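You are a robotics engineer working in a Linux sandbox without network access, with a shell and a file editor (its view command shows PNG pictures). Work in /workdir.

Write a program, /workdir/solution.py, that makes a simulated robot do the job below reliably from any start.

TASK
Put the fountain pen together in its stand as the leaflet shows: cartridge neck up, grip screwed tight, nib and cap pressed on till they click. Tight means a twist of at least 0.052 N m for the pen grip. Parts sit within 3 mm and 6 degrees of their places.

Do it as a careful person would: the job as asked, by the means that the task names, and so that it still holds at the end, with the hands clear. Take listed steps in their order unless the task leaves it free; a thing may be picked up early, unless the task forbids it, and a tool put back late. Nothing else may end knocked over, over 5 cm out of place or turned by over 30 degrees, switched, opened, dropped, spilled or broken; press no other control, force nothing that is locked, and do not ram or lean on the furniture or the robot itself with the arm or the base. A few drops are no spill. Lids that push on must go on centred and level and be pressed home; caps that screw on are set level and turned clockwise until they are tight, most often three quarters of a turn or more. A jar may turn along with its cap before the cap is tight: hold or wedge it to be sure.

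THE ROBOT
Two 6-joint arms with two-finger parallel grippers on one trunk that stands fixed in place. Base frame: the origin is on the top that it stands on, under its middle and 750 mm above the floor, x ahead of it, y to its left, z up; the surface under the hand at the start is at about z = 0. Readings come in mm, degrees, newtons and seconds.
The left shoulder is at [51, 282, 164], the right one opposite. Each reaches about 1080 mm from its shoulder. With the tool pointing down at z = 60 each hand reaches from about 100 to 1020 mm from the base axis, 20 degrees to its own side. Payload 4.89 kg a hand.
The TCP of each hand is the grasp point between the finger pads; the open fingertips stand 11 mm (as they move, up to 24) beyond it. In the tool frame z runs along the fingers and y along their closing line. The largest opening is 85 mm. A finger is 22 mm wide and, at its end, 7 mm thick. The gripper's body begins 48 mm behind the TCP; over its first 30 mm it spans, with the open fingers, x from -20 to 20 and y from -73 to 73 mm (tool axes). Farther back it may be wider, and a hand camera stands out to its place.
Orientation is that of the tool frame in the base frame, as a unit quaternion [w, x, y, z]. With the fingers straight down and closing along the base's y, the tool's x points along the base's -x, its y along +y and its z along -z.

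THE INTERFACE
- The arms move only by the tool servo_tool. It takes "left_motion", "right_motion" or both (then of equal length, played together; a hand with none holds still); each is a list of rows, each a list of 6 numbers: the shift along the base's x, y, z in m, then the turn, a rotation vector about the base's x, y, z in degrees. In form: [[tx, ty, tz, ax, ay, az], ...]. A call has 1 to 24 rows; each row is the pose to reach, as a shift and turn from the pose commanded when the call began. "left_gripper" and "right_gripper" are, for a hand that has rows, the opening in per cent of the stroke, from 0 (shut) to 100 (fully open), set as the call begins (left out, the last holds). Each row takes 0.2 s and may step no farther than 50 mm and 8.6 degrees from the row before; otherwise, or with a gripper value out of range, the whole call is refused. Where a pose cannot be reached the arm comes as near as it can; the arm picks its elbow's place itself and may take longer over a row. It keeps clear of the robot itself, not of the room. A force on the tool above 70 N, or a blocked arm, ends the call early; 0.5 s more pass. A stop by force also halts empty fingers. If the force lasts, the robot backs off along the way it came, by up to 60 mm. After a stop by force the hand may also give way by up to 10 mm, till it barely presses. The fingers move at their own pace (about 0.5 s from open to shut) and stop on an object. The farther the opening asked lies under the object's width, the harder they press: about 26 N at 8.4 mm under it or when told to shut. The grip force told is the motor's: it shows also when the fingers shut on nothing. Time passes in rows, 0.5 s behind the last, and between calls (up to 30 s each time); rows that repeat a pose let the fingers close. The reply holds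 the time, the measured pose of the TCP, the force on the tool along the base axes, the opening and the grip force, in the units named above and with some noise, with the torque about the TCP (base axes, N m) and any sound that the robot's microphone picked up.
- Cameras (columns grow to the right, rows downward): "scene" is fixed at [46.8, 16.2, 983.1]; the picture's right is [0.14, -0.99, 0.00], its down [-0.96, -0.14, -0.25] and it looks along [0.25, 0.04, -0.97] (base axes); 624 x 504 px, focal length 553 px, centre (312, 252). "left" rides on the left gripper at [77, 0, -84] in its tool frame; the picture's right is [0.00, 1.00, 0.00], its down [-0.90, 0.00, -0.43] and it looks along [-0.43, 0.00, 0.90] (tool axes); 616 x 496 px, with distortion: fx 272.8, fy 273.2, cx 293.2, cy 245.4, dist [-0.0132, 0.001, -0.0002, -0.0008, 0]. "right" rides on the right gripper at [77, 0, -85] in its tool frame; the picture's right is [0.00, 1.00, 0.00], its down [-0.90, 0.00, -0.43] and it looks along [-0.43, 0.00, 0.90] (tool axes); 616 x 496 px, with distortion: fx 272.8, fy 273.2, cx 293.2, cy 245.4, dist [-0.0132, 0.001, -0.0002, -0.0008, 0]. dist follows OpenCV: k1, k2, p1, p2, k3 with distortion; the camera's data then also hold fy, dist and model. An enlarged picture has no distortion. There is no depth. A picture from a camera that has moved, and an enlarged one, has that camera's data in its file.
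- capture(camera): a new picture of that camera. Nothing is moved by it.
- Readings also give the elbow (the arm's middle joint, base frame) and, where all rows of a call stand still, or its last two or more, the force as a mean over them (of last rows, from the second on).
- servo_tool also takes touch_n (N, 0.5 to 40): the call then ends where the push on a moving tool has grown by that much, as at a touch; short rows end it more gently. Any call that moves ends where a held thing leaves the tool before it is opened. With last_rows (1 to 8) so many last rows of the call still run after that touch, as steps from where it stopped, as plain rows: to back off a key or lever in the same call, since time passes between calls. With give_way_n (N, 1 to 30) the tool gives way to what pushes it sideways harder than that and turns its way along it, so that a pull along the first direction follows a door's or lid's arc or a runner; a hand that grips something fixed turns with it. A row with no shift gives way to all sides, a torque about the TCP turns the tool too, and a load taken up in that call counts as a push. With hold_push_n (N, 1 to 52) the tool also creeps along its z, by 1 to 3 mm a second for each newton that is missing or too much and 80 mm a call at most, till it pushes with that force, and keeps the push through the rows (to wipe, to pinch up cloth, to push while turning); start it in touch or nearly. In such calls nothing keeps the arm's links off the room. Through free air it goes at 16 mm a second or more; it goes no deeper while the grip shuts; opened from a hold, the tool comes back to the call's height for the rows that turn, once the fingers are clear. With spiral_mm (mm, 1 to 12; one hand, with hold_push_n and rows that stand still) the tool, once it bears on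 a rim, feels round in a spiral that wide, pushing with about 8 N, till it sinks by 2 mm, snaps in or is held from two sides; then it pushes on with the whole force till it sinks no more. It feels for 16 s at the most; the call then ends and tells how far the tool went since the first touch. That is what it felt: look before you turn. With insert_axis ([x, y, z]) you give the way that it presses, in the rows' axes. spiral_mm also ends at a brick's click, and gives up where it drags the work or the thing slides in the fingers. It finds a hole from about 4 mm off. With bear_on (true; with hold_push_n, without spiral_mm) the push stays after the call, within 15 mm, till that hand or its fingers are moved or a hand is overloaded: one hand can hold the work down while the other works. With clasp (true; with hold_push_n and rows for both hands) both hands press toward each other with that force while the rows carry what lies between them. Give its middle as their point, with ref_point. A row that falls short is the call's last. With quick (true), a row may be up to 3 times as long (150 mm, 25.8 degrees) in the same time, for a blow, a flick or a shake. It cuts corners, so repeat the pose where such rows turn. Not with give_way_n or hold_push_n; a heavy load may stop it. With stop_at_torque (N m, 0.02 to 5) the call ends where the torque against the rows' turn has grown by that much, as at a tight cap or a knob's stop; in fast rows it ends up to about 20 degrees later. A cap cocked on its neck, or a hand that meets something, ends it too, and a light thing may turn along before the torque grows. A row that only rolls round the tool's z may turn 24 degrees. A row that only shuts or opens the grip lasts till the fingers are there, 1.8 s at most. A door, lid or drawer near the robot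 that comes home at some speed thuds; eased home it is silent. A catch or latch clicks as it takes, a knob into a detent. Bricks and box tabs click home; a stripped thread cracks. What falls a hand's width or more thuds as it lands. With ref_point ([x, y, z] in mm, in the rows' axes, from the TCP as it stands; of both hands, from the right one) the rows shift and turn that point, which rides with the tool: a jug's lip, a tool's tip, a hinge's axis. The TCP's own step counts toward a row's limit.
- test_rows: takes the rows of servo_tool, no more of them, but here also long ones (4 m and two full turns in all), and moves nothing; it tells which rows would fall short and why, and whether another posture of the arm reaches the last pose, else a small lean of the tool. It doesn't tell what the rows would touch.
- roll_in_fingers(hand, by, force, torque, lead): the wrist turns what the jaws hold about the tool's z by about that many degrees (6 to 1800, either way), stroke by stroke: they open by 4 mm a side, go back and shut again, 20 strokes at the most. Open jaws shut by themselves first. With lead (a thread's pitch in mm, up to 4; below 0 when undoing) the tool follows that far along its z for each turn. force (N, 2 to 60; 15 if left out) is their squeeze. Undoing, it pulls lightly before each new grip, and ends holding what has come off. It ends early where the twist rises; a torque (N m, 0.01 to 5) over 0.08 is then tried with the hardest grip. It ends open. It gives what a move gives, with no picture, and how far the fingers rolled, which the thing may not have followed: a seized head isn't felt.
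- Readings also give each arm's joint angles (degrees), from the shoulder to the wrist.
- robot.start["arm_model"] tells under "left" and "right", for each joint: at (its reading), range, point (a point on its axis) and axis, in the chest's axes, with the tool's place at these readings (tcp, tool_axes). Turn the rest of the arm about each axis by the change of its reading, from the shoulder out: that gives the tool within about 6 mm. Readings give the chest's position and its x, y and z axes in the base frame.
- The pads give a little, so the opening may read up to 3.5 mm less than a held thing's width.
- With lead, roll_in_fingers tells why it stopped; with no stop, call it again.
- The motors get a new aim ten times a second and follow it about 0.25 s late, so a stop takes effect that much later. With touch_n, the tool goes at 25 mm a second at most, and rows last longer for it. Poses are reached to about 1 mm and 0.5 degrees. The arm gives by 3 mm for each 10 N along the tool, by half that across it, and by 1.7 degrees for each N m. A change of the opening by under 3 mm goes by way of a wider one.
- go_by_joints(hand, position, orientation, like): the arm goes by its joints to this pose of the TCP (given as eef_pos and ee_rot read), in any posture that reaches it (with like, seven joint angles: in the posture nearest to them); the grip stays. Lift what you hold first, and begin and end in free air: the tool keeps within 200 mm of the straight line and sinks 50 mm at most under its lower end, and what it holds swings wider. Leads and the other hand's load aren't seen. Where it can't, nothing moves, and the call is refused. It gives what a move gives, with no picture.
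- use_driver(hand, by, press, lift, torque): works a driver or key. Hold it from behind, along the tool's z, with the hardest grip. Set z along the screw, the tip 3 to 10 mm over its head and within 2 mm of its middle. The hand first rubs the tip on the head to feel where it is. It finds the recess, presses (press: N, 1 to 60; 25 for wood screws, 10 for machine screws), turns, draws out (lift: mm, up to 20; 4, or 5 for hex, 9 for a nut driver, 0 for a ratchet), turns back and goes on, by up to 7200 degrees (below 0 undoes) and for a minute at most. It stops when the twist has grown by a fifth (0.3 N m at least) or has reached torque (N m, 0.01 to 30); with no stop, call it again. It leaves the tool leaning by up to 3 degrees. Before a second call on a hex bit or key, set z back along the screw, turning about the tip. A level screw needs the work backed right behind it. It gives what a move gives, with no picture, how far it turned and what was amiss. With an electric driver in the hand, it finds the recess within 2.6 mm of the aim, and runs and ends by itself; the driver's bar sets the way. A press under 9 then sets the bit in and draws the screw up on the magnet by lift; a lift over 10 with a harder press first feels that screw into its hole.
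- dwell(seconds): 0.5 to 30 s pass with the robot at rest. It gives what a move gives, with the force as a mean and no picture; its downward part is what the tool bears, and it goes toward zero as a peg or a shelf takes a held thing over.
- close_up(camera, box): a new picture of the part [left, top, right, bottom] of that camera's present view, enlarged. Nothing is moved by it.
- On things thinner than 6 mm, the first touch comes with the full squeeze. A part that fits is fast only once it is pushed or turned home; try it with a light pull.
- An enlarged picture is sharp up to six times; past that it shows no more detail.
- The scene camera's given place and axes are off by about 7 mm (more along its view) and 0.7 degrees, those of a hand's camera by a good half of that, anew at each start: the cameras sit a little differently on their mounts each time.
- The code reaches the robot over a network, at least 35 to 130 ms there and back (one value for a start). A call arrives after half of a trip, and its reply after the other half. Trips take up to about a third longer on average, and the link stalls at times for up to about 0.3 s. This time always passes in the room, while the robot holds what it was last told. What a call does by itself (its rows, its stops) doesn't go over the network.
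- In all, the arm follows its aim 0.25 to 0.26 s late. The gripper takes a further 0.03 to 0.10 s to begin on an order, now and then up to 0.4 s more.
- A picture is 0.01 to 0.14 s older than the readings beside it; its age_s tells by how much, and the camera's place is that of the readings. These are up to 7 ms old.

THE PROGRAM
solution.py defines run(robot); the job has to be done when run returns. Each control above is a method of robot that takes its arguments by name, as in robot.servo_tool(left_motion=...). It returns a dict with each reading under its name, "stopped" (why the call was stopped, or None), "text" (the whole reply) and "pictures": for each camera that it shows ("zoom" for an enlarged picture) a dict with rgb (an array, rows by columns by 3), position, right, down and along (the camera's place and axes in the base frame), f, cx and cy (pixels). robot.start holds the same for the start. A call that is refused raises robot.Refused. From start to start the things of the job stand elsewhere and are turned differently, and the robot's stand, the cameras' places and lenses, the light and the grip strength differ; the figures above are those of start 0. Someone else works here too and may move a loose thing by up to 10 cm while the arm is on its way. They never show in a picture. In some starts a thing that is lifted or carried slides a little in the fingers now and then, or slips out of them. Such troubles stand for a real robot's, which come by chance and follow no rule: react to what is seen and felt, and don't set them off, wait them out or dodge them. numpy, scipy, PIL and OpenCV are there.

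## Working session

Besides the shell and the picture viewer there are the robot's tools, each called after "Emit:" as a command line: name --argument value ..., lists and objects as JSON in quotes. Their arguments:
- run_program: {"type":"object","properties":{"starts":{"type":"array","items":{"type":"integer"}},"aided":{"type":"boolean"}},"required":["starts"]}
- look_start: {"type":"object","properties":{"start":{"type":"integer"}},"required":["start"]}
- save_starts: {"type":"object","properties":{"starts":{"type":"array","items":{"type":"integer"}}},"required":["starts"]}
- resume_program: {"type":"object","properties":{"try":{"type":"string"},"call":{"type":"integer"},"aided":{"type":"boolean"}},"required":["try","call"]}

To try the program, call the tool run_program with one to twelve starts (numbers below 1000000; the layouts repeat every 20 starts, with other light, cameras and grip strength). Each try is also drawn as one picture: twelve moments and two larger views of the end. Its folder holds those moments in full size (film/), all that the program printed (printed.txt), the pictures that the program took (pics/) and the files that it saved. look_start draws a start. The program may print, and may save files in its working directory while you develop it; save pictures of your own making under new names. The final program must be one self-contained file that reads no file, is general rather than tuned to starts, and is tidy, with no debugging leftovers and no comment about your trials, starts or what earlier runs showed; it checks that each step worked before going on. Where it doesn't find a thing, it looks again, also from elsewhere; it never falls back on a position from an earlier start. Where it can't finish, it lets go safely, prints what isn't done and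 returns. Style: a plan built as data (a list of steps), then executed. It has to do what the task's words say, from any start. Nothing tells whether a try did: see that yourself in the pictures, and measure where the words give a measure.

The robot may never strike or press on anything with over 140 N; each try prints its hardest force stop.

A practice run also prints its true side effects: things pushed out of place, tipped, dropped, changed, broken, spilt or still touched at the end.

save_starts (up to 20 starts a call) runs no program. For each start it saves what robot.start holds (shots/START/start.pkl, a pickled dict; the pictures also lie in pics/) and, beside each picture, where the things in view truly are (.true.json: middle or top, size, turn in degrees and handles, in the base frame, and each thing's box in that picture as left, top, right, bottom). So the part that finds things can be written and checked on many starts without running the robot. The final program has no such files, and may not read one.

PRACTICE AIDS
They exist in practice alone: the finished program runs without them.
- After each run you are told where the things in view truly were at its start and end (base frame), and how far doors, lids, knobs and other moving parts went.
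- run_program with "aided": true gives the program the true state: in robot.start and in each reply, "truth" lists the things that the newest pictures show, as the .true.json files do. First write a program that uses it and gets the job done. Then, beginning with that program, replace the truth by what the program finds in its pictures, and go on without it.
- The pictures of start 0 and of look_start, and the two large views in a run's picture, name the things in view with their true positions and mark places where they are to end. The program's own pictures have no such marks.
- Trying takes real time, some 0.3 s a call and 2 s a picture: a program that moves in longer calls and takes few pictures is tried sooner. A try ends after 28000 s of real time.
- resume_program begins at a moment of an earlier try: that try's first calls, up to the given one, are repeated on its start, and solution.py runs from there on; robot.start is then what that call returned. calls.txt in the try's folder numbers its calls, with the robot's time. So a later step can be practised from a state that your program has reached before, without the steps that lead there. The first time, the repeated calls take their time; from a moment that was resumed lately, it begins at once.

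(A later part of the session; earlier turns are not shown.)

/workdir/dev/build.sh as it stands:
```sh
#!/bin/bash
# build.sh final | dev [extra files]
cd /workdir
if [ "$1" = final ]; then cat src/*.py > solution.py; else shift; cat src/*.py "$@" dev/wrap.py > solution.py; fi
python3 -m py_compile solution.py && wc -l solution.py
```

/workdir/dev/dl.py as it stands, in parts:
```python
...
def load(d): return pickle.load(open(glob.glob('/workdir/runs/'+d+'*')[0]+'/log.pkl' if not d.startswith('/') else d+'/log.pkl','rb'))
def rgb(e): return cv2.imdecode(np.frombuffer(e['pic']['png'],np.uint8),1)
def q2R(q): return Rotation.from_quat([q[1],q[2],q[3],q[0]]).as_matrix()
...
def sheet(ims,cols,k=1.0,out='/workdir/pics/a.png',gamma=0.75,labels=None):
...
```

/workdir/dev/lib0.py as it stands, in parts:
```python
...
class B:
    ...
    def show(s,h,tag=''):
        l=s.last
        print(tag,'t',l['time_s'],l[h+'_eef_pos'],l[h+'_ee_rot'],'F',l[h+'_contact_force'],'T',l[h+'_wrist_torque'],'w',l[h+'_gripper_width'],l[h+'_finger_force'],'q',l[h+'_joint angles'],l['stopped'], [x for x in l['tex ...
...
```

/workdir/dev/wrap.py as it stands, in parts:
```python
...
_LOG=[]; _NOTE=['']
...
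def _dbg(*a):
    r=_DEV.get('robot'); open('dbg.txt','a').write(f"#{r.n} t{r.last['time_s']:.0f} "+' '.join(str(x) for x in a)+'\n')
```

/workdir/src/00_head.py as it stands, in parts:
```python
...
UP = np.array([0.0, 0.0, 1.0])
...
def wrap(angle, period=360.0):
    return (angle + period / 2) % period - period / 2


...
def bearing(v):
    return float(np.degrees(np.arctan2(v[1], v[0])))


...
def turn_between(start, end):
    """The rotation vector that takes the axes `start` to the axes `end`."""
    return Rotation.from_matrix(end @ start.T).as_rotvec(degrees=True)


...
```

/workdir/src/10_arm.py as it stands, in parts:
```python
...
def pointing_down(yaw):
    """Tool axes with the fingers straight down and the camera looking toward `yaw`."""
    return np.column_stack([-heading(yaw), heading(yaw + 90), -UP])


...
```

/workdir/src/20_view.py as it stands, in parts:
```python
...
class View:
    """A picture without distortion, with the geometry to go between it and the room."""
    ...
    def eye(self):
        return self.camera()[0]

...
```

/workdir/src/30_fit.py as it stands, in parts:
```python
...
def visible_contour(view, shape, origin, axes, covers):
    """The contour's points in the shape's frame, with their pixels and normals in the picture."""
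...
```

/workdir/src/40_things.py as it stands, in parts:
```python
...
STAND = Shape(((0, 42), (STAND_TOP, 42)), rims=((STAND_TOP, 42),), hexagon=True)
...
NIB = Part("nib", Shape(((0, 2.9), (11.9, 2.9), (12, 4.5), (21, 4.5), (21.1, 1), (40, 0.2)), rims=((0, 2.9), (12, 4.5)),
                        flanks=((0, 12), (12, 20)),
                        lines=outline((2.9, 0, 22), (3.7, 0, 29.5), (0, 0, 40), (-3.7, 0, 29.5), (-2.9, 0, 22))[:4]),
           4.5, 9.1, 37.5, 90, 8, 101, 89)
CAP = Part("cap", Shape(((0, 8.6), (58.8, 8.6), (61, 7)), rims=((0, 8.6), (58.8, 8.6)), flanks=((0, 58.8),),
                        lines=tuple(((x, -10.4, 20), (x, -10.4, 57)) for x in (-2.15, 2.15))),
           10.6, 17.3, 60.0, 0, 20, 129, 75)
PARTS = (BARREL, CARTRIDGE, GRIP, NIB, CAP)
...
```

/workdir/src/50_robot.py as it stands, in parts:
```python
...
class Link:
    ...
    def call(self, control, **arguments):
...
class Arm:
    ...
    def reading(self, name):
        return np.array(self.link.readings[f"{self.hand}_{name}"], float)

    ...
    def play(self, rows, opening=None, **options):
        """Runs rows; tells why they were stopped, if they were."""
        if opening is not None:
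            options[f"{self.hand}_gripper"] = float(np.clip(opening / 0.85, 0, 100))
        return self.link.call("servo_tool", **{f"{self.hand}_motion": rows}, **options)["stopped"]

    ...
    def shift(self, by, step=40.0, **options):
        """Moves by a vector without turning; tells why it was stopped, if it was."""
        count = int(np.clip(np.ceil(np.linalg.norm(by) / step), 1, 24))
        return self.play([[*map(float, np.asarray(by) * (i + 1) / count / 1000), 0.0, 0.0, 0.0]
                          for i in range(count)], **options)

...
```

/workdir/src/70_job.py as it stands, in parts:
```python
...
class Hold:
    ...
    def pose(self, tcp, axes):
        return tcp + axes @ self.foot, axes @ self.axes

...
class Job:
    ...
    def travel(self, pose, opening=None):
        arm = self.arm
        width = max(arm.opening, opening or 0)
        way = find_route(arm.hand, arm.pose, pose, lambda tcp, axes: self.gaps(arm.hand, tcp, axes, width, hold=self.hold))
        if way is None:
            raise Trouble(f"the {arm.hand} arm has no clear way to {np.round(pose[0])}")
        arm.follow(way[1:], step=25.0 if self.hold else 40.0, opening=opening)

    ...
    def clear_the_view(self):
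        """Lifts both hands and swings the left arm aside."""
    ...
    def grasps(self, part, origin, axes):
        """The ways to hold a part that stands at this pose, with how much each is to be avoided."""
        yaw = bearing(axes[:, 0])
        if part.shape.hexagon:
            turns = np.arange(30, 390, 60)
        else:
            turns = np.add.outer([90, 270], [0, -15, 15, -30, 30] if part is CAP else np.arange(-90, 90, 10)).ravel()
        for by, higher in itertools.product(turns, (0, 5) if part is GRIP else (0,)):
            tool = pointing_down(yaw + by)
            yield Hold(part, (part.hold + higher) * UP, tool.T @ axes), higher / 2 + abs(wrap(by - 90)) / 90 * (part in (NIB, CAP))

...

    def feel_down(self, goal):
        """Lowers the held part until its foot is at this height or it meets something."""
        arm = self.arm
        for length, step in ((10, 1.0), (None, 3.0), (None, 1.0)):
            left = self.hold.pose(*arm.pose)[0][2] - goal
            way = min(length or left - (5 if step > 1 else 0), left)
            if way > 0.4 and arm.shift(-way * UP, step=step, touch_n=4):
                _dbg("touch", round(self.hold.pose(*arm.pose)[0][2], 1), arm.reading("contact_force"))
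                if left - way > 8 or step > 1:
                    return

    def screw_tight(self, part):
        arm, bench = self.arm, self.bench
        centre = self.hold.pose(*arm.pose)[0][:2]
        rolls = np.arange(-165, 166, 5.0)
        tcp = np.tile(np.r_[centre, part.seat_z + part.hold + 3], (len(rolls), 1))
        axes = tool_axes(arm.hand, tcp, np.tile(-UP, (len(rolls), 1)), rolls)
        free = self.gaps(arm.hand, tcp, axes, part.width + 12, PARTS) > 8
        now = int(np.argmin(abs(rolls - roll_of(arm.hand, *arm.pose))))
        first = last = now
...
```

```bash
cd /workdir; cat >> dev/wrap.py <<'E'
_vi=View.__init__
def _vinit(s,*a,**k): _vi(s,*a,**k); s.entry=_LOG[-1]
View.__init__=_vinit
_refine=refine
def refine(views,shape,placement,start,spread,covers=(),**k):
    f=_refine(views,shape,placement,start,spread,covers,**k)
    name=next((p.name for p in PARTS if p.shape is shape),'stand' if shape is STAND else 'rack')
    for v in views:
        v.entry.setdefault('fits',[]).append(dict(name=name,origin=f.origin,axes=f.axes,support=f.support,px=visible_contour(v,shape,f.origin,f.axes,covers)[1].astype(np.float32)))
        v.entry['mount']=(v.mount.error.copy(),v.mount.offset.copy())
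    return f
E
cat > dev/show.py <<'E'
# show.py RUN n1 n2 ... | RUN a-b  [k=scale] [c=cols] [raw]
exec(open('/workdir/dev/dl.py').read())
L=load(sys.argv[1]); k=0.6; c=4; ns=[]; raw=False; crop=None
for a in sys.argv[2:]:
    if a.startswith('k='): k=float(a[2:])
    elif a.startswith('c='): c=int(a[2:])
    elif a=='raw': raw=True
    elif a=='crop': crop=1
    elif '-' in a: x,y=map(int,a.split('-')); ns+=range(x,y+1)
    else: ns.append(int(a))
ims=[];lab=[]
for e in L:
    if e['n'] in ns and 'pic' in e:
        im=(255*(rgb(e)/255.)**.7).astype(np.uint8); t=f"{e['n']} {e['stack'][-5] if len(e['stack'])>5 else ''}"
        for f in e.get('fits',[])[-2:]:
            t+=f" {f['name'][:4]} {f['support']:.2f}"
            if not raw:
                for p in f['px']: cv2.circle(im,(int(p[0]*16),int(p[1]*16)),int(12/min(k,1)),(255,0,0),-1,cv2.LINE_AA,4)
        ims.append(im[:,130:-130] if crop else im); lab.append(t)
sheet(ims,min(c,len(ims)),k,gamma=1,labels=lab)
E
python3 dev/show.py 010_start20 254-260 k=0.9 c=5 crop; python3 - <<'E'
exec(open('/workdir/dev/dl.py').read())
L=load('010_start20')
print([ (e['n'],e['stack'][-5]) for e in L if 'pic' in e])
print([e['mount'] for e in L if 'mount' in e][-1])
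for e in L:
    if 'pic' in e and e['n'] in (35,40,93,99,123,129,218,224,254,260,291): print(e['n'],[(t['name'][-6:],t['yaw'],t['tilt'],t['foot_top_z']) for t in e['rep']['truth'] if np.hypot(*(np.array(t['centre'][:2])-e['pose']['right'][0][:2]))<5 and t['foot_top_z'][1]>e['pose']['right'][0][2]-15],e['pose']['right'][0][2],round(bearing(-q2R(e['pose']['right'][1])[:,0]),1))
E
```

```text
[(7, 'survey'), (9, 'survey'), (11, 'survey'), (13, 'survey'), (16, 'survey'), (18, 'survey'), (21, 'survey'), (23, 'survey'), (25, 'survey'), (28, 'fetch'), (32, 'fetch'), (35, 'fetch'), (39, 'put_in'), (40, 'put_in'), (55, 'put_in'), (56, 'put_in'), (70, 'put_in'), (71, 'put_in'), (81, 'put_in'), (83, 'fetch'), (87, 'fetch'), (93, 'fetch'), (97, 'put_in'), (98, 'put_in'), (99, 'put_in'), (112, 'put_in'), (114, 'fetch'), (118, 'fetch'), (123, 'fetch'), (127, 'put_in'), (128, 'put_in'), (129, 'put_in'), (200, 'screw_tight'), (202, 'fetch'), (206, 'fetch'), (218, 'fetch'), (222, 'put_in'), (223, 'put_in'), (224, 'put_in'), (242, 'press_home'), (244, 'fetch'), (248, 'fetch'), (254, 'fetch'), (258, 'put_in'), (259, 'put_in'), (260, 'put_in'), (271, 'put_in'), (272, 'put_in'), (273, 'put_in'), (289, 'put_in'), (290, 'put_in'), (291, 'put_in')]
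(array([ 0.67743582,  2.42774698, -4.49449048, -0.55462537,  0.16951029,
       -0.00636577]), array([-0.88497226, -0.80152451, -0.16775811]))
35 [('barrel', -91.0, 0, [5.0, 71.0])] 75.3 59.7
40 [('barrel', -100.0, 1, [94.0, 161.0])] 164.5 50.6
93 [('tridge', -92.0, 0, [5.0, 77.0])] 81.0 58.4
99 [('tridge', -68.0, 1, [106.0, 178.0])] 182.2 81.9
123 [('n grip', -5.0, 1, [0.0, 37.0])] 41.9 52.0
129 [('n grip', -5.0, 0, [113.0, 150.0])] 155.3 52.0
218 [('en nib', -92.0, 1, [8.0, 48.0])] 45.0 20.0
224 [('en nib', -40.0, 1, [136.0, 176.0])] 172.8 72.5
254 [('en cap', -92.0, 0, [20.0, 81.0])] 79.4 30.9
260 [('en cap', -100.0, 1, [162.0, 223.0])] 221.0 22.6
291 [('en cap', -101.0, 1, [163.0, 224.0])] 222.2 21.7
```

View /workdir/pics/a.png

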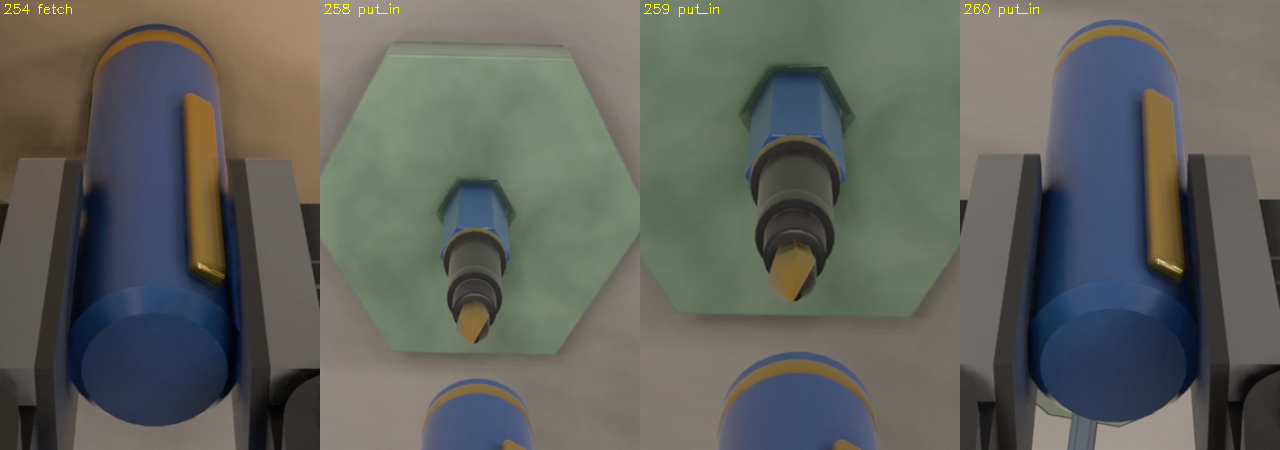

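```bash
cd /workdir; python3 - <<'E'
p='src/70_job.py'; s=open(p).read()
a=s.index('    def feel_down'); b=s.index('    def screw_tight')
s=s[:a]+'''    def feel_down(self, goal):
        """Lowers the held part until its foot is at this height, feeling for the way in if it meets a rim."""
        arm, searches = self.arm, 0
        while (left := self.hold.pose(*arm.pose)[0][2] - goal) > 1:
            if arm.shift(-min(left, 24) * UP, step=1.0, touch_n=4) and self.hold.pose(*arm.pose)[0][2] - goal > 2:
                _dbg("touch", round(self.hold.pose(*arm.pose)[0][2], 1), arm.reading("contact_force"), arm.tcp)
                if searches == 2:
                    return
                searches += 1
                arm.play([[0.0] * 6] * 2, hold_push_n=6, spiral_mm=2 * searches)
                _dbg("spiral", round(self.hold.pose(*arm.pose)[0][2], 1), arm.reading("contact_force"), arm.tcp, [x for x in self.link.readings["text"].split("\\n") if not x.startswith(("left_", "right_", "chest", "time_s"))])

'''+s[b:]
s=s.replace("higher / 2 + abs(wrap(by - 90)) / 90 * (part in (NIB, CAP))","higher / 2 + abs(wrap(by - 90, 180)) / 10 * (part is CAP) + abs(wrap(by - 90)) / 90 * (part in (NIB, CAP))")
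open(p,'w').write(s)
E
dev/build.sh dev
```

```text
1409 solution.py
```

Emit:
run_program --starts '[21,22,23]' --aided true

```text
start 21: the program ran to its end; ended at 481 s after 302 calls; force stops 0; side effects: none; picture: runs/011_start21/film.png
truly, at the start (base frame, mm): pen stand middle [126.0, 138.0, 15.0], turned 87.0 degrees; pen barrel middle [123.0, 8.0, 38.0], turned -88.0 degrees; ink cartridge middle [128.0, -127.0, 41.0], turned -88.0 degrees; pen grip middle [223.0, 24.0, 19.0], turned -51.0 degrees; pen cap middle [126.0, -82.0, 51.0], turned -88.0 degrees; fountain pen leaflet middle [387.0, 226.0, 133.0], turned -99.0 degrees
truly, at the end (base frame, mm): pen stand middle [126.0, 139.0, 15.0], turned 87.0 degrees; pen barrel middle [126.0, 139.0, 38.0], turned -93.0 degrees; pen grip middle [126.0, 139.0, 83.0], turned -30.0 degrees; pen cap middle [125.0, 139.0, 106.0], turned -93.0 degrees
find the stand, the rack and the parts: the stand's outline is not where it was seen before
set the cap over the nib: the cap stopped 23 mm short of its place
The pen is put together.

start 22: the program ran to its end; ended at 412 s after 271 calls; force stops 0; side effects: none; picture: runs/011_start22/film.png
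truly, at the start (base frame, mm): pen stand middle [125.0, 234.0, 15.0], turned 98.0 degrees; pen barrel middle [125.0, 110.0, 38.0], turned -90.0 degrees; ink cartridge middle [125.0, -25.0, 41.0], turned -90.0 degrees; pen grip middle [176.0, 86.0, 19.0], turned 36.0 degrees; pen nib middle [125.0, -70.0, 28.0], turned -90.0 degrees; pen cap middle [124.0, 20.0, 51.0], turned -90.0 degrees; fountain pen leaflet middle [382.0, 314.0, 133.0], turned -82.0 degrees; pen parts rack middle [125.0, 20.0, 17.0], turned -90.0 degrees
truly, at the end (base frame, mm): pen stand middle [125.0, 235.0, 15.0], turned 97.0 degrees; pen barrel middle [126.0, 235.0, 38.0], turned -82.0 degrees; pen grip middle [125.0, 235.0, 83.0], turned 42.0 degrees; pen cap middle [125.0, 234.0, 106.0], turned -82.0 degrees
The pen is put together.

start 23: the program ran to its end; ended at 412 s after 271 calls; force stops 0; side effects: none; picture: runs/011_start23/film.png
truly, at the start (base frame, mm): pen stand middle [333.0, 172.0, 15.0], turned 126.0 degrees; pen barrel middle [262.0, 1.0, 38.0], turned -85.0 degrees; ink cartridge middle [274.0, -133.0, 41.0], turned -85.0 degrees; pen grip middle [226.0, -85.0, 19.0], turned 126.0 degrees; pen nib middle [278.0, -178.0, 28.0], turned -85.0 degrees; pen cap middle [269.0, -89.0, 51.0], turned -85.0 degrees; fountain pen leaflet middle [550.0, 252.0, 133.0], turned -88.0 degrees; pen parts rack middle [270.0, -88.0, 17.0], turned -85.0 degrees
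truly, at the end (base frame, mm): pen stand middle [332.0, 172.0, 15.0], turned 125.0 degrees; pen barrel middle [332.0, 171.0, 38.0], turned -55.0 degrees; pen grip middle [332.0, 171.0, 83.0], turned 137.0 degrees; pen cap middle [331.0, 171.0, 106.0], turned -55.0 degrees
set the cap over the nib: the cap stopped 21 mm short of its place
The pen is put together.
```

```bash
cd /workdir; for k in 21 22 23; do echo == $k; grep -v "turned\|press" runs/011_start$k/dbg.txt | cut -c1-330; done
```

```text
== 21
#55 t98 hold barrel [-0.16  0.05  0.   -0.33 -0.1   0.66] 0.61
#59 t104 seat barrel [126.19 138.16  27.25] [0. 0.]
#60 t104 hold barrel [-0.65 -0.07 -0.   -0.32  0.19 -5.19] 0.83
#70 t113 settled [-0.23 -0.43]
#71 t116 touch 26.9 [-1.4  0.7  0.5] [125.4 137.9  95.8]
#72 t120 spiral 5.1 [0.4 0.9 1.3] [125.1 138.4  74. ] ["right joints allow a turn about the tool's z of: [280.0, -60.0]", 'the right tool went since the first touch: [-0.6, 0.4, -21.6]', 'stopped in row 2 (right hand): it sank and bears again, or is held from two sides; the commanded pose is now the measured one']
#72 t120 entered barrel -0.4
#88 t139 hold cartridge [ 0.42 -0.17  0.   -0.14 -0.16  0.  ] 0.9
#93 t146 seat cartridge [126.43 138.19  27.15] [-0.05  0.02]
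#94 t146 hold cartridge [-0.28  0.2   0.    0.2   0.22  0.17] 0.87
#103 t155 settled [ 0.01 -0.3 ]
#107 t168 entered cartridge -0.5
#125 t187 hold grip [ 0.02  0.02 -0.    0.36 -0.05  0.  ] 0.88
#130 t193 seat grip [126.57 138.    27.06] [ 0.04 -0.13]
#131 t193 hold grip [ 0.18 -0.27 -0.    0.18  0.21 -0.01] 0.98
#136 t198 settled [0.03 0.08]
#137 t202 entered grip 0.7
#137 t202 screw 165.0 -165.0 -1.0
#177 t280 twist 0.017 -116.9 108.1 [-0.5  0.2 -0.2]
#182 t285 twist 0.057 -118.8 108.1 [ 0.1 -0.9 -0.3]
#187 t291 twist 0.082 -121.2 108.1 [-0.7 -2.2  0. ]
#192 t296 twist 0.085 -123.1 108.1 [ 0.7 -0.5 -0.1]
#197 t302 barrel yaw 1.0
#212 t319 hold nib [-0.04  0.53  0.    1.08 -1.39 -1.67] 0.74
#217 t326 seat nib [126.48 138.6   26.71] [0.32 0.27]
#218 t326 hold nib [-0.24  0.33  0.    0.45  0.16  1.48] 0.63
#228 t336 settled [-0.13 -0.48]
#229 t339 entered nib -1.1
#242 t354 after [-0.9  -0.78]
#251 t365 hold cap [-0.53  0.73  0.    0.58  0.36 -0.32] 0.78
#256 t371 seat cap [126.48 138.48  26.83] [0.41 0.1 ]
#257 t371 hold cap [ 0.42  0.61  0.   -0.   -0.27  0.68] 0.88
#268 t381 settled [0.09 0.29]
#270 t390 touch 100.9 [0.3 0.3 0.2] [126.7 139.6 161.2]
#271 t407 spiral 100.5 [0.2 0.  6.6] [126.2 142.4 160.8] ["right joints allow a turn about the tool's z of: [100.0, -240.0]", 'the right tool went since the first touch: [0.1, 1.9, 0.0]']
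#272 t408 touch 100.8 [-1.  -0.1  2.5] [126.7 142.8 161.1]
#273 t425 spiral 100.4 [-0.1 -0.7  7.9] [127.7 141.9 160.7] ["right joints allow a turn about the tool's z of: [100.0, -240.0]", 'the right tool went since the first touch: [1.0, -0.3, -0.2]']
#274 t427 touch 100.7 [-0.7  0.4  1.7] [127.8 142.3 161. ]
#274 t427 entered cap 22.7
#279 t430 seat cap [126.45 138.75  26.85] [ 0.42 -0.07]
#280 t430 hold cap [ 0.04 -0.03  0.    0.16 -0.4  -0.77] 0.8
#291 t441 settled [-0.5   0.16]
#293 t449 touch 100.2 [ 0.7 -0.2 -0.6] [126.9 138.4 160.5]
#294 t469 spiral 75.4 [ 1.9 -0.2  6.4] [124.7 138.6 135.7] ["right joints allow a turn about the tool's z of: [100.0, -240.0]", 'the right tool went since the first touch: [-1.7, 0.1, -0.1]']
#294 t469 entered cap -2.6
#301 t476 after [0.62 0.1 ]
== 22
#34 t61 hold barrel [ 0.15 -0.38 -0.   -0.81  0.02  0.19] 0.73
#38 t66 seat barrel [124.96 234.68 -22.07] [0. 0.]
#39 t66 hold barrel [-0.75  0.7  -0.    0.45  0.57  0.3 ] 0.84
#43 t71 settled [0.17 0.15]
#44 t74 touch 26.6 [0.5 1.4 0.2] [124.7 234.8  95.1]
#45 t78 spiral 5.3 [ 0.2 -0.4  0.5] [124.9 235.2  73.8] ["right joints allow a turn about the tool's z of: [170.0, -180.0]", 'the right tool went since the first touch: [0.4, 0.8, -21.7]', 'stopped in row 2 (right hand): it sank and bears again, or is held from two sides; the commanded pose is now the measured one']
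#45 t78 entered barrel -0.2
#66 t98 hold cartridge [ 0.06 -0.29 -0.   -0.49 -0.4  -0.13] 0.63
#71 t104 seat cartridge [124.71 234.24 -22.09] [0.24 0.18]
#72 t104 hold cartridge [-0.34  0.8   0.    0.35  0.15  0.02] 0.9
#76 t109 settled [0.01 0.14]
#79 t122 entered cartridge 0.3
#95 t139 hold grip [ 0.01 -0.31 -0.    0.18 -0.15  0.51] 1.0
#100 t145 seat grip [124.66 234.05 -22.08] [0.53 0.21]
#101 t145 hold grip [-0.36 -0.24 -0.   -0.12  0.04 -0.49] 0.95
#106 t151 settled [-0.06 -0.22]
#107 t154 entered grip 0.4
#107 t154 screw 165.0 -165.0 -1.0
#142 t228 twist 0.032 -161.0 108.4 [ 0.3 -0.6 -0.7]
#147 t233 twist 0.063 -163.2 108.4 [-0.6  0.3 -0.4]
#152 t238 twist 0.068 -164.9 108.4 [0.6 0.6 0.2]
#157 t244 twist 0.08 -167.1 108.4 [-0.3  0.  -0.4]
#162 t249 twist 0.08 -169.3 108.4 [ 0.4  0.1 -0.4]
#167 t254 twist 0.08 -171.3 108.4 [-0.3 -0.2 -0.2]
#172 t259 twist 0.085 -173.0 108.3 [-0.7  0.  -0.9]
#177 t264 twist 0.1 -175.2 108.3 [-0.8 -0.3  0.3]
#182 t270 barrel yaw 0.5
#192 t284 hold nib [ 0.78 -0.35 -0.    0.45 -0.49  3.38] 0.87
#197 t291 seat nib [125.48 234.86 -22.99] [ 0.15 -0.03]
#198 t291 hold nib [-0.31  0.54  0.    0.55  1.01  1.52] 0.49
#199 t293 settled [-0.2   0.05]
#200 t296 entered nib 0.4
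#212 t309 after [-0.13  0.03]
#227 t325 hold cap [0.23 0.53 0.   0.43 0.29 0.07] 0.74
#232 t331 seat cap [124.98 234.59 -22.94] [0.56 0.05]
#233 t331 hold cap [-0.22  0.34  0.    0.03 -0.17  0.16] 0.88
#244 t341 settled [0.59 0.43]
#246 t349 touch 101.0 [-0.6  0.2  0.7] [125.7 235.7 162.2]
#247 t366 spiral 100.8 [-0.3 -0.9  6.6] [124.1 234.9 162. ] ["right joints allow a turn about the tool's z of: [110.0, -240.0]", 'the right tool went since the first touch: [-1.3, -0.3, -0.3]']
#248 t367 touch 101.1 [-0.4  0.   1.8] [123.8 235.  162.3]
#249 t384 spiral 74.7 [-0.7 -0.5  0.6] [125.1 237.  135.9] ["right joints allow a turn about the tool's z of: [110.0, -240.0]", 'the right tool went since the first touch: [1.7, 2.8, -25.9]', 'heard: snap', 'stopped in row 2 (right hand): it sank and bears again, or is held from two sides; the commanded pose is now the measured 
#249 t384 entered cap -3.3
#270 t408 after [ 1.29 -0.18]
== 23
#31 t59 hold barrel [ 0.07 -0.33 -0.   -0.61  0.28 -0.2 ] 0.79
#35 t65 seat barrel [333.23 171.75   5.53] [0. 0.]
#36 t65 hold barrel [-0.41  1.06 -0.    0.77  0.66  0.16] 0.8
#45 t73 settled [0.34 0.19]
#47 t80 entered barrel 0.6
#69 t101 hold cartridge [ 0.37 -0.21  0.   -0.21 -0.22  0.  ] 0.9
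#74 t108 seat cartridge [333.2  171.52   5.48] [ 0.09 -0.1 ]
#75 t108 hold cartridge [-0.05  0.58  0.    0.26  0.26 -0.05] 0.84
#84 t116 settled [-0.25 -0.22]
#87 t128 entered cartridge 0.6
#103 t145 hold grip [ 0.4  -0.48  0.   -0.07 -0.18 -0.01] 0.97
#108 t152 seat grip [332.77 171.17   5.47] [ 0.15 -0.16]
#109 t152 hold grip [-0.23 -0.21 -0.    0.34 -0.06  0.01] 0.93
#118 t160 settled [ 0.31 -0.25]
#119 t164 entered grip 0.4
#119 t164 screw 165.0 -165.0 -1.0
#146 t229 twist 0.01 -95.3 108.2 [ 0.1 -0.1  0. ]
#151 t234 twist 0.052 -97.3 108.2 [0.2 0.2 0.7]
#156 t239 twist 0.075 -99.1 108.2 [ 0.4 -0.7  0.2]
#161 t244 twist 0.075 -101.1 108.2 [-0.2 -0.9 -0.3]
#166 t250 twist 0.098 -103.1 108.2 [-0.1 -0.4 -0.2]
#171 t255 barrel yaw 2.3
#180 t266 hold nib [ 0.35 -0.02 -0.    1.21  0.11  1.22] 0.62
#185 t274 seat nib [333.11 171.56   5.15] [0.34 0.33]
#186 t274 hold nib [-0.09  0.62  0.    0.64 -0.1   0.3 ] 0.53
#190 t279 settled [-0.01 -0.19]
#191 t282 entered nib -0.4
#203 t295 after [-1.21 -1.23]
#217 t309 hold cap [0.24 0.63 0.   0.66 0.22 0.24] 0.72
#222 t316 seat cap [332.99 171.51   5.18] [ 0.1  -0.13]
#223 t316 hold cap [ 0.2  -0.03  0.   -0.03  0.11 -0.24] 0.84
#233 t325 settled [-0.19 -0.24]
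#235 t333 touch 101.1 [-0.6  0.2  2.2] [333.2 171.1 161.7]
#236 t350 spiral 100.8 [0.5 0.8 7. ] [331.4 171.1 161.4] ["right joints allow a turn about the tool's z of: [150.0, -190.0]", 'the right tool went since the first touch: [-1.8, -0.4, -0.1]']
#237 t352 touch 101.1 [ 0.1 -0.5  2.3] [331.7 170.8 161.7]
#238 t369 spiral 100.2 [ 1.  -1.3  6.6] [332.1 172.  160.8] ["right joints allow a turn about the tool's z of: [150.0, -190.0]", 'the right tool went since the first touch: [1.1, 1.0, -0.7]']
#239 t370 touch 99.5 [-0.2 -0.2 -0.4] [332.6 171.7 160.1]
#239 t370 entered cap 21.5
#244 t374 seat cap [332.98 171.6    5.16] [-0.04 -0.04]
#245 t374 hold cap [-0.07  2.21  0.    2.79 -0.38  0.64] 0.84
#255 t383 settled [0.35 0.05]
#258 t395 entered cap 0.8
#270 t408 after [ 0.01 -0.26]
```

```bash
cd /workdir; python3 - <<'E'
exec(open('/workdir/dev/dl.py').read())
for d,a,b in (('011_start22',233,246),('011_start21',218,229)):
    L=load(d); prev=None
    for e in L:
        p=np.array(e['pose']['right'][0]); R=q2R(e['pose']['right'][1])
        if a<e['n']<=b and e['call']=='servo_tool':
            r=np.array(e['kw']['right_motion'][-1]); print(e['n'],len(e['kw']['right_motion']),np.round(r[:3]*1000,2),np.round(r[3:],2),'->',np.round(p-prev[0],2),np.round(turn_between(prev[1],R),2),e['rep']['right_joint angles'],round(e['t'],1))
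        prev=p,R
    print(e['pose']['right'], L[-1]['rep'].keys())
e=[e for e in L if 'pic' in e][-1]; print({k:v for k,v in e['pic'].items() if k!='png'})
E
```

```text
234 4 [ -0.59  -0.16 -30.3 ] [ 0.22 -0.22 -0.27] -> [ -0.5   0.5 -29.6] [ 0.48 -0.32 -0.  ] [72.5, 23.7, 0.0, 83.6, 107.2, 89.8, 65.5] 333.4
235 1 [-0.15 -0.75 -0.56] [0. 0. 0.] -> [-0.8 -1.1 -1. ] [0. 0. 0.] [72.5, 23.7, 0.0, 83.9, 107.4, 89.8, 65.5] 334.1
236 1 [0.49 0.13 0.24] [0. 0. 0.] -> [0.1 0.1 0. ] [0. 0. 0.] [72.5, 23.7, 0.0, 83.9, 107.4, 89.8, 65.5] 334.9
237 1 [0.41 0.05 0.24] [0. 0. 0.] -> [ 1.4  0.3 -0.1] [0. 0. 0.] [72.4, 23.7, 0.0, 83.8, 107.4, 89.8, 65.4] 335.7
238 1 [-0.71 -0.19  0.32] [0. 0. 0.] -> [-1.2 -0.3  1.1] [0. 0. 0.] [72.5, 23.6, 0.0, 83.8, 107.3, 89.8, 65.5] 336.4
239 1 [ 0.25  0.05 -0.56] [0. 0. 0.] -> [-0.2  0.1 -1.3] [-0.11 -0.01  0.  ] [72.5, 23.7, 0.0, 83.9, 107.4, 89.8, 65.5] 337.2
240 1 [0.4  0.07 0.48] [0. 0. 0.] -> [1.1 0.1 0.5] [ 0.11  0.01 -0.  ] [72.4, 23.7, 0.0, 83.8, 107.3, 89.8, 65.4] 337.9
241 1 [-0.47 -0.11  0.08] [0. 0. 0.] -> [-0.3  0.3  0.1] [0. 0. 0.] [72.4, 23.7, 0.0, 83.7, 107.3, 89.8, 65.5] 338.7
242 1 [-0.23 -0.35 -0.  ] [0. 0. 0.] -> [-0.5 -0.9  0.1] [0. 0. 0.] [72.5, 23.6, 0.0, 83.9, 107.4, 89.8, 65.5] 339.4
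243 1 [ 0.17  0.37 -0.08] [0. 0. 0.] -> [0. 0. 0.] [0. 0. 0.] [72.5, 23.6, 0.0, 83.9, 107.4, 89.8, 65.5] 340.2
244 1 [ 0.17  0.37 -0.08] [0. 0. 0.] -> [ 0.8  0.9 -0.2] [0. 0. 0.] [72.4, 23.7, 0.0, 83.7, 107.3, 89.8, 65.5] 340.9
245 24 [ -0.  -0. -24.] [0. 0. 0.] -> [ -0.7  -0.2 -24. ] [0. 0. 0.] [72.5, 24.7, 0.0, 86.0, 110.6, 89.8, 65.5] 346.3
246 24 [ -0.  -0. -24.] [0. 0. 0.] -> [ 0.5  0.9 -6.9] [0. 0. 0.] [72.5, 25.2, 0.0, 86.4, 111.4, 89.8, 65.5] 348.9
([389.7, -285.6, 429.8], [-0.001, 0.0, 1.0, 0.0], 33.9) dict_keys(['stopped', 'text', 'time_s', 'left_eef_pos', 'left_ee_rot', 'left_contact_force', 'left_wrist_torque', 'left_gripper_width', 'left_finger_force', 'left_joint angles', 'left_elbow', 'right_eef_pos', 'right_ee_rot', 'right_contact_force', 'right_wrist_torque', 'right_gripper_width', 'right_finger_force', 'right_joint angles', 'right_elbow', "right joints allow a turn about the tool's z of", 'chest position', 'chest axes', 'truth'])
219 4 [  1.26  -3.55 -29.69] [-0.25  0.34 -1.86] -> [  2.2  -4.7 -28.3] [-0.16  0.09 -1.81] [68.6, 13.4, 0.0, 106.3, 120.6, 88.4, 31.5] 328.9
220 1 [-0.88  0.88 -1.12] [0. 0. 0.] -> [-0.5  0.1 -1.3] [0. 0. 0.] [68.6, 13.5, 0.0, 106.4, 120.8, 88.4, 31.5] 329.7
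221 1 [-0.48  0.8  -0.08] [0. 0. 0.] -> [-0.8  0.3  0. ] [0. 0. 0.] [68.7, 13.6, 0.0, 106.4, 120.8, 88.4, 31.6] 330.5
222 1 [ 0.16  0.56 -0.08] [0. 0. 0.] -> [ 0.7  1.  -1.4] [0. 0. 0.] [68.7, 13.8, 0.0, 106.3, 120.9, 88.4, 31.6] 331.3
223 1 [-0.4  -0.24  1.04] [0. 0. 0.] -> [-1.6 -0.5 -0.1] [0. 0. 0.] [68.8, 13.7, 0.0, 106.4, 121.0, 88.4, 31.7] 332.1
224 1 [0.88 0.16 1.12] [0. 0. 0.] -> [1.5 0.6 2. ] [0. 0. 0.] [68.7, 13.7, 0.0, 106.1, 120.7, 88.4, 31.6] 332.9
225 1 [-0.32 -0.32 -0.48] [0. 0. 0.] -> [ 0.   0.1 -0.1] [0. 0. 0.] [68.7, 13.7, 0.0, 106.1, 120.7, 88.4, 31.6] 333.7
226 1 [-0.32 -0.4  -0.4 ] [0. 0. 0.] -> [-0.5 -1.2 -0.7] [0. 0. 0.] [68.7, 13.6, 0.0, 106.4, 120.9, 88.4, 31.6] 334.5
227 1 [0.08 0.56 0.16] [0. 0. 0.] -> [ 1.4  0.6 -0.2] [0. 0. 0.] [68.6, 13.7, 0.0, 106.3, 120.8, 88.4, 31.5] 335.3
228 1 [-1.04  0.08  0.32] [0. 0. 0.] -> [-1.5 -0.4  0.2] [ 0.04 -0.11 -0.  ] [68.7, 13.6, 0.0, 106.4, 120.9, 88.4, 31.6] 336.1
229 12 [ -0.   -0.  -11.8] [0. 0. 0.] -> [  0.1   0.4 -12.9] [-0.04  0.11  0.  ] [68.7, 14.6, 0.0, 107.3, 122.7, 88.4, 31.6] 339.1
([388.5, -285.4, 431.2], [-0.002, 0.001, 1.0, 0.004], 33.4) dict_keys(['stopped', 'text', 'time_s', 'left_eef_pos', 'left_ee_rot', 'left_contact_force', 'left_wrist_torque', 'left_gripper_width', 'left_finger_force', 'left_joint angles', 'left_elbow', 'right_eef_pos', 'right_ee_rot', 'right_contact_force', 'right_wrist_torque', 'right_gripper_width', 'right_finger_force', 'right_joint angles', 'right_elbow', "right joints allow a turn about the tool's z of", 'chest position', 'chest axes', 'truth'])
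{'position': array([ 48.9, 143. , 258.6]), 'right': array([ 0.0463,  0.9989, -0.0019]), 'down': array([ 0.9019, -0.0409,  0.4299]), 'along': array([ 0.4293, -0.0216, -0.9028]), 'f': 1220.5, 'cx': 304.2, 'cy': 204.0, 'age_s': 0.045}
```

```bash
cd /workdir; cat > dev/x1.py <<'E'
def run(robot):
    job=Job(robot); job.clear_the_view(); a=job.arm
    R=pointing_down(10); P=np.array([200,150,330.]); job.travel((P,R)); 
    out=open('x.txt','w')
    def show(tag,seq): print(tag,' '.join('%.1f,%.1f,%.1f'%tuple(p) for p in seq),file=out)
    def rows(*r): a.play([[*map(float,np.array(x)/1000),0,0,0] for x in r]); return a.tcp-P
    seq=[a.tcp-P]
    for i in range(8): job.link.call('dwell',seconds=0.5+i*.5); seq.append(a.tcp-P)
    show('dwell',seq)
    for ax in range(3):
        e=np.eye(3)[ax]; seq=[]
        for s in [1]*10+[-1]*10: seq.append(rows(.25*s*e))
        show('stairs%d'%ax,seq)
    seq=[]
    for i in range(8): seq.append(rows([3,3,6],[2,2,4],[1,1,2],[.5,.5,1],[0,0,0]))
    show('same approach',seq); seq=[]
    for i in range(8): seq.append(rows([0,0,6],[0,0,4],[0,0,2],[0,0,1],[0,0,0]))
    show('from above',seq); seq=[]
    for i in range(8): seq.append(rows([0,0,-1]))
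    show('down 1',seq); seq=[]
    for i in range(6): seq.append(rows(*[[2*.75**k*np.cos(k*1.6),2*.75**k*np.sin(k*1.6),0] for k in range(11)],[0,0,0]))
    show('dither',seq); seq=[]
    for i in range(8): seq.append(rows([0,0,0]))
    show('zero',seq)
E
dev/build.sh dev dev/x1.py
```

```text
1433 solution.py
```

Emit:
run_program --starts '[21]' --aided true

```text
start 21: the program ran to its end; ended at 141 s after 112 calls; force stops 0; side effects: none; picture: runs/012_start21/film.png
truly, at the start (base frame, mm): pen stand middle [126.0, 138.0, 15.0], turned 87.0 degrees; pen barrel middle [123.0, 8.0, 38.0], turned -88.0 degrees; ink cartridge middle [128.0, -127.0, 41.0], turned -88.0 degrees; pen grip middle [223.0, 24.0, 19.0], turned -51.0 degrees; pen cap middle [126.0, -82.0, 51.0], turned -88.0 degrees; fountain pen leaflet middle [387.0, 226.0, 133.0], turned -99.0 degrees
truly, at the end (base frame, mm): pen stand middle [126.0, 138.0, 15.0], turned 87.0 degrees; pen barrel middle [123.0, 8.0, 38.0], turned -88.0 degrees; ink cartridge middle [128.0, -127.0, 41.0], turned -88.0 degrees; pen grip middle [223.0, 24.0, 19.0], turned -51.0 degrees; pen nib middle [130.0, -172.0, 28.0], turned -88.0 degrees; pen cap middle [126.0, -82.0, 51.0], turned -88.0 degrees; fountain pen leaflet middle [387.0, 226.0, 133.0], turned -99.0 degrees; pen parts rack middle [127.0, -82.0, 17.0], turned -88.0 degrees
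```

```bash
cd /workdir; cat runs/012_start21/x.txt
```

```text
dwell -1.2,-1.7,2.3 -0.8,-2.0,2.5 -0.9,-2.0,2.4 -0.9,-2.0,2.4 -0.9,-2.0,2.4 -0.9,-2.0,2.4 -0.9,-2.0,2.4 -0.8,-2.0,2.4 -0.8,-2.0,2.5
stairs0 -0.8,-1.9,1.4 -0.8,-1.9,1.4 -1.1,-2.8,1.6 -1.1,-2.8,1.5 -1.4,-3.0,0.3 -0.6,-1.8,0.4 0.1,-2.3,1.4 0.1,-2.1,0.4 0.1,-2.1,0.4 0.1,-2.1,0.4 0.1,-2.1,0.4 -0.8,-1.9,0.4 -0.7,-1.9,0.4 -0.7,-1.9,0.4 -0.7,-1.9,0.4 -0.7,-1.9,0.4 -0.7,-1.9,0.4 -1.9,-1.3,0.3 -2.4,-2.4,0.4 -2.4,-2.4,0.3
stairs1 -2.4,-2.4,0.3 -1.9,-1.5,-0.1 -1.9,-1.6,0.1 -1.9,-1.6,0.0 -1.9,-1.6,0.1 -1.9,-1.6,0.0 -2.7,-1.0,0.2 -2.5,-1.1,1.0 -2.3,-0.2,0.8 -2.3,-0.2,0.9 -2.5,-0.1,2.1 -2.5,0.0,0.9 -2.6,0.0,-0.1 -2.8,-1.3,0.0 -2.8,-1.2,-0.2 -2.8,-1.2,-0.2 -3.3,-2.0,0.0 -2.8,-2.2,0.4 -2.8,-2.1,0.3 -1.6,-2.5,0.0
stairs2 -2.3,-1.2,0.0 -2.0,-1.7,0.3 -2.0,-1.7,0.3 -2.0,-1.7,1.9 -2.1,-1.7,1.9 -2.0,-1.7,1.9 -2.1,-1.7,1.9 -2.1,-1.7,1.9 -2.2,-1.7,2.7 -2.2,-1.7,2.7 -2.2,-1.7,2.7 -2.3,-2.7,2.9 -2.3,-2.7,2.7 -2.5,-2.6,1.7 -2.1,-1.5,1.3 -2.1,-1.6,1.5 -2.1,-1.6,1.5 -1.1,-2.1,0.5 -2.2,-1.6,0.4 -2.1,-1.7,0.4
same approach -1.1,-1.9,0.4 -1.6,-1.8,0.3 -2.3,-1.5,-0.4 -2.6,-1.3,-0.5 -1.8,-2.1,0.1 -1.8,-1.7,-0.5 -1.5,-1.8,-0.8 -1.2,-2.6,0.1
from above -2.7,-2.9,-0.2 -1.4,-2.3,-0.6 -1.5,-2.2,0.7 -2.5,-2.0,0.1 -2.5,-2.7,1.4 -2.1,-1.6,0.2 -2.1,-1.6,1.1 -2.5,-2.2,-0.1
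down 1 -1.7,-2.5,-1.1 -3.0,-1.9,-1.8 -3.0,-2.0,-2.6 -2.2,-2.6,-3.8 -1.6,-1.5,-5.3 -2.1,-2.5,-6.3 -2.1,-2.5,-6.3 -3.0,-1.7,-7.3
dither -2.7,-2.0,-7.8 -2.1,-3.0,-7.2 -1.6,-1.2,-7.7 -2.3,-1.6,-7.5 -1.6,-2.3,-7.9 -2.0,-2.6,-8.1
zero -2.0,-2.6,-8.1 -2.0,-2.6,-8.1 -2.0,-2.6,-8.1 -2.0,-2.6,-8.1 -2.0,-2.6,-8.1 -2.0,-2.6,-8.1 -2.0,-2.6,-8.1 -2.0,-2.6,-8.1
```

```bash
cd /workdir; python3 dev/show.py 011_start21 1-44 k=0.5 c=6
```

```text
(no output)
```

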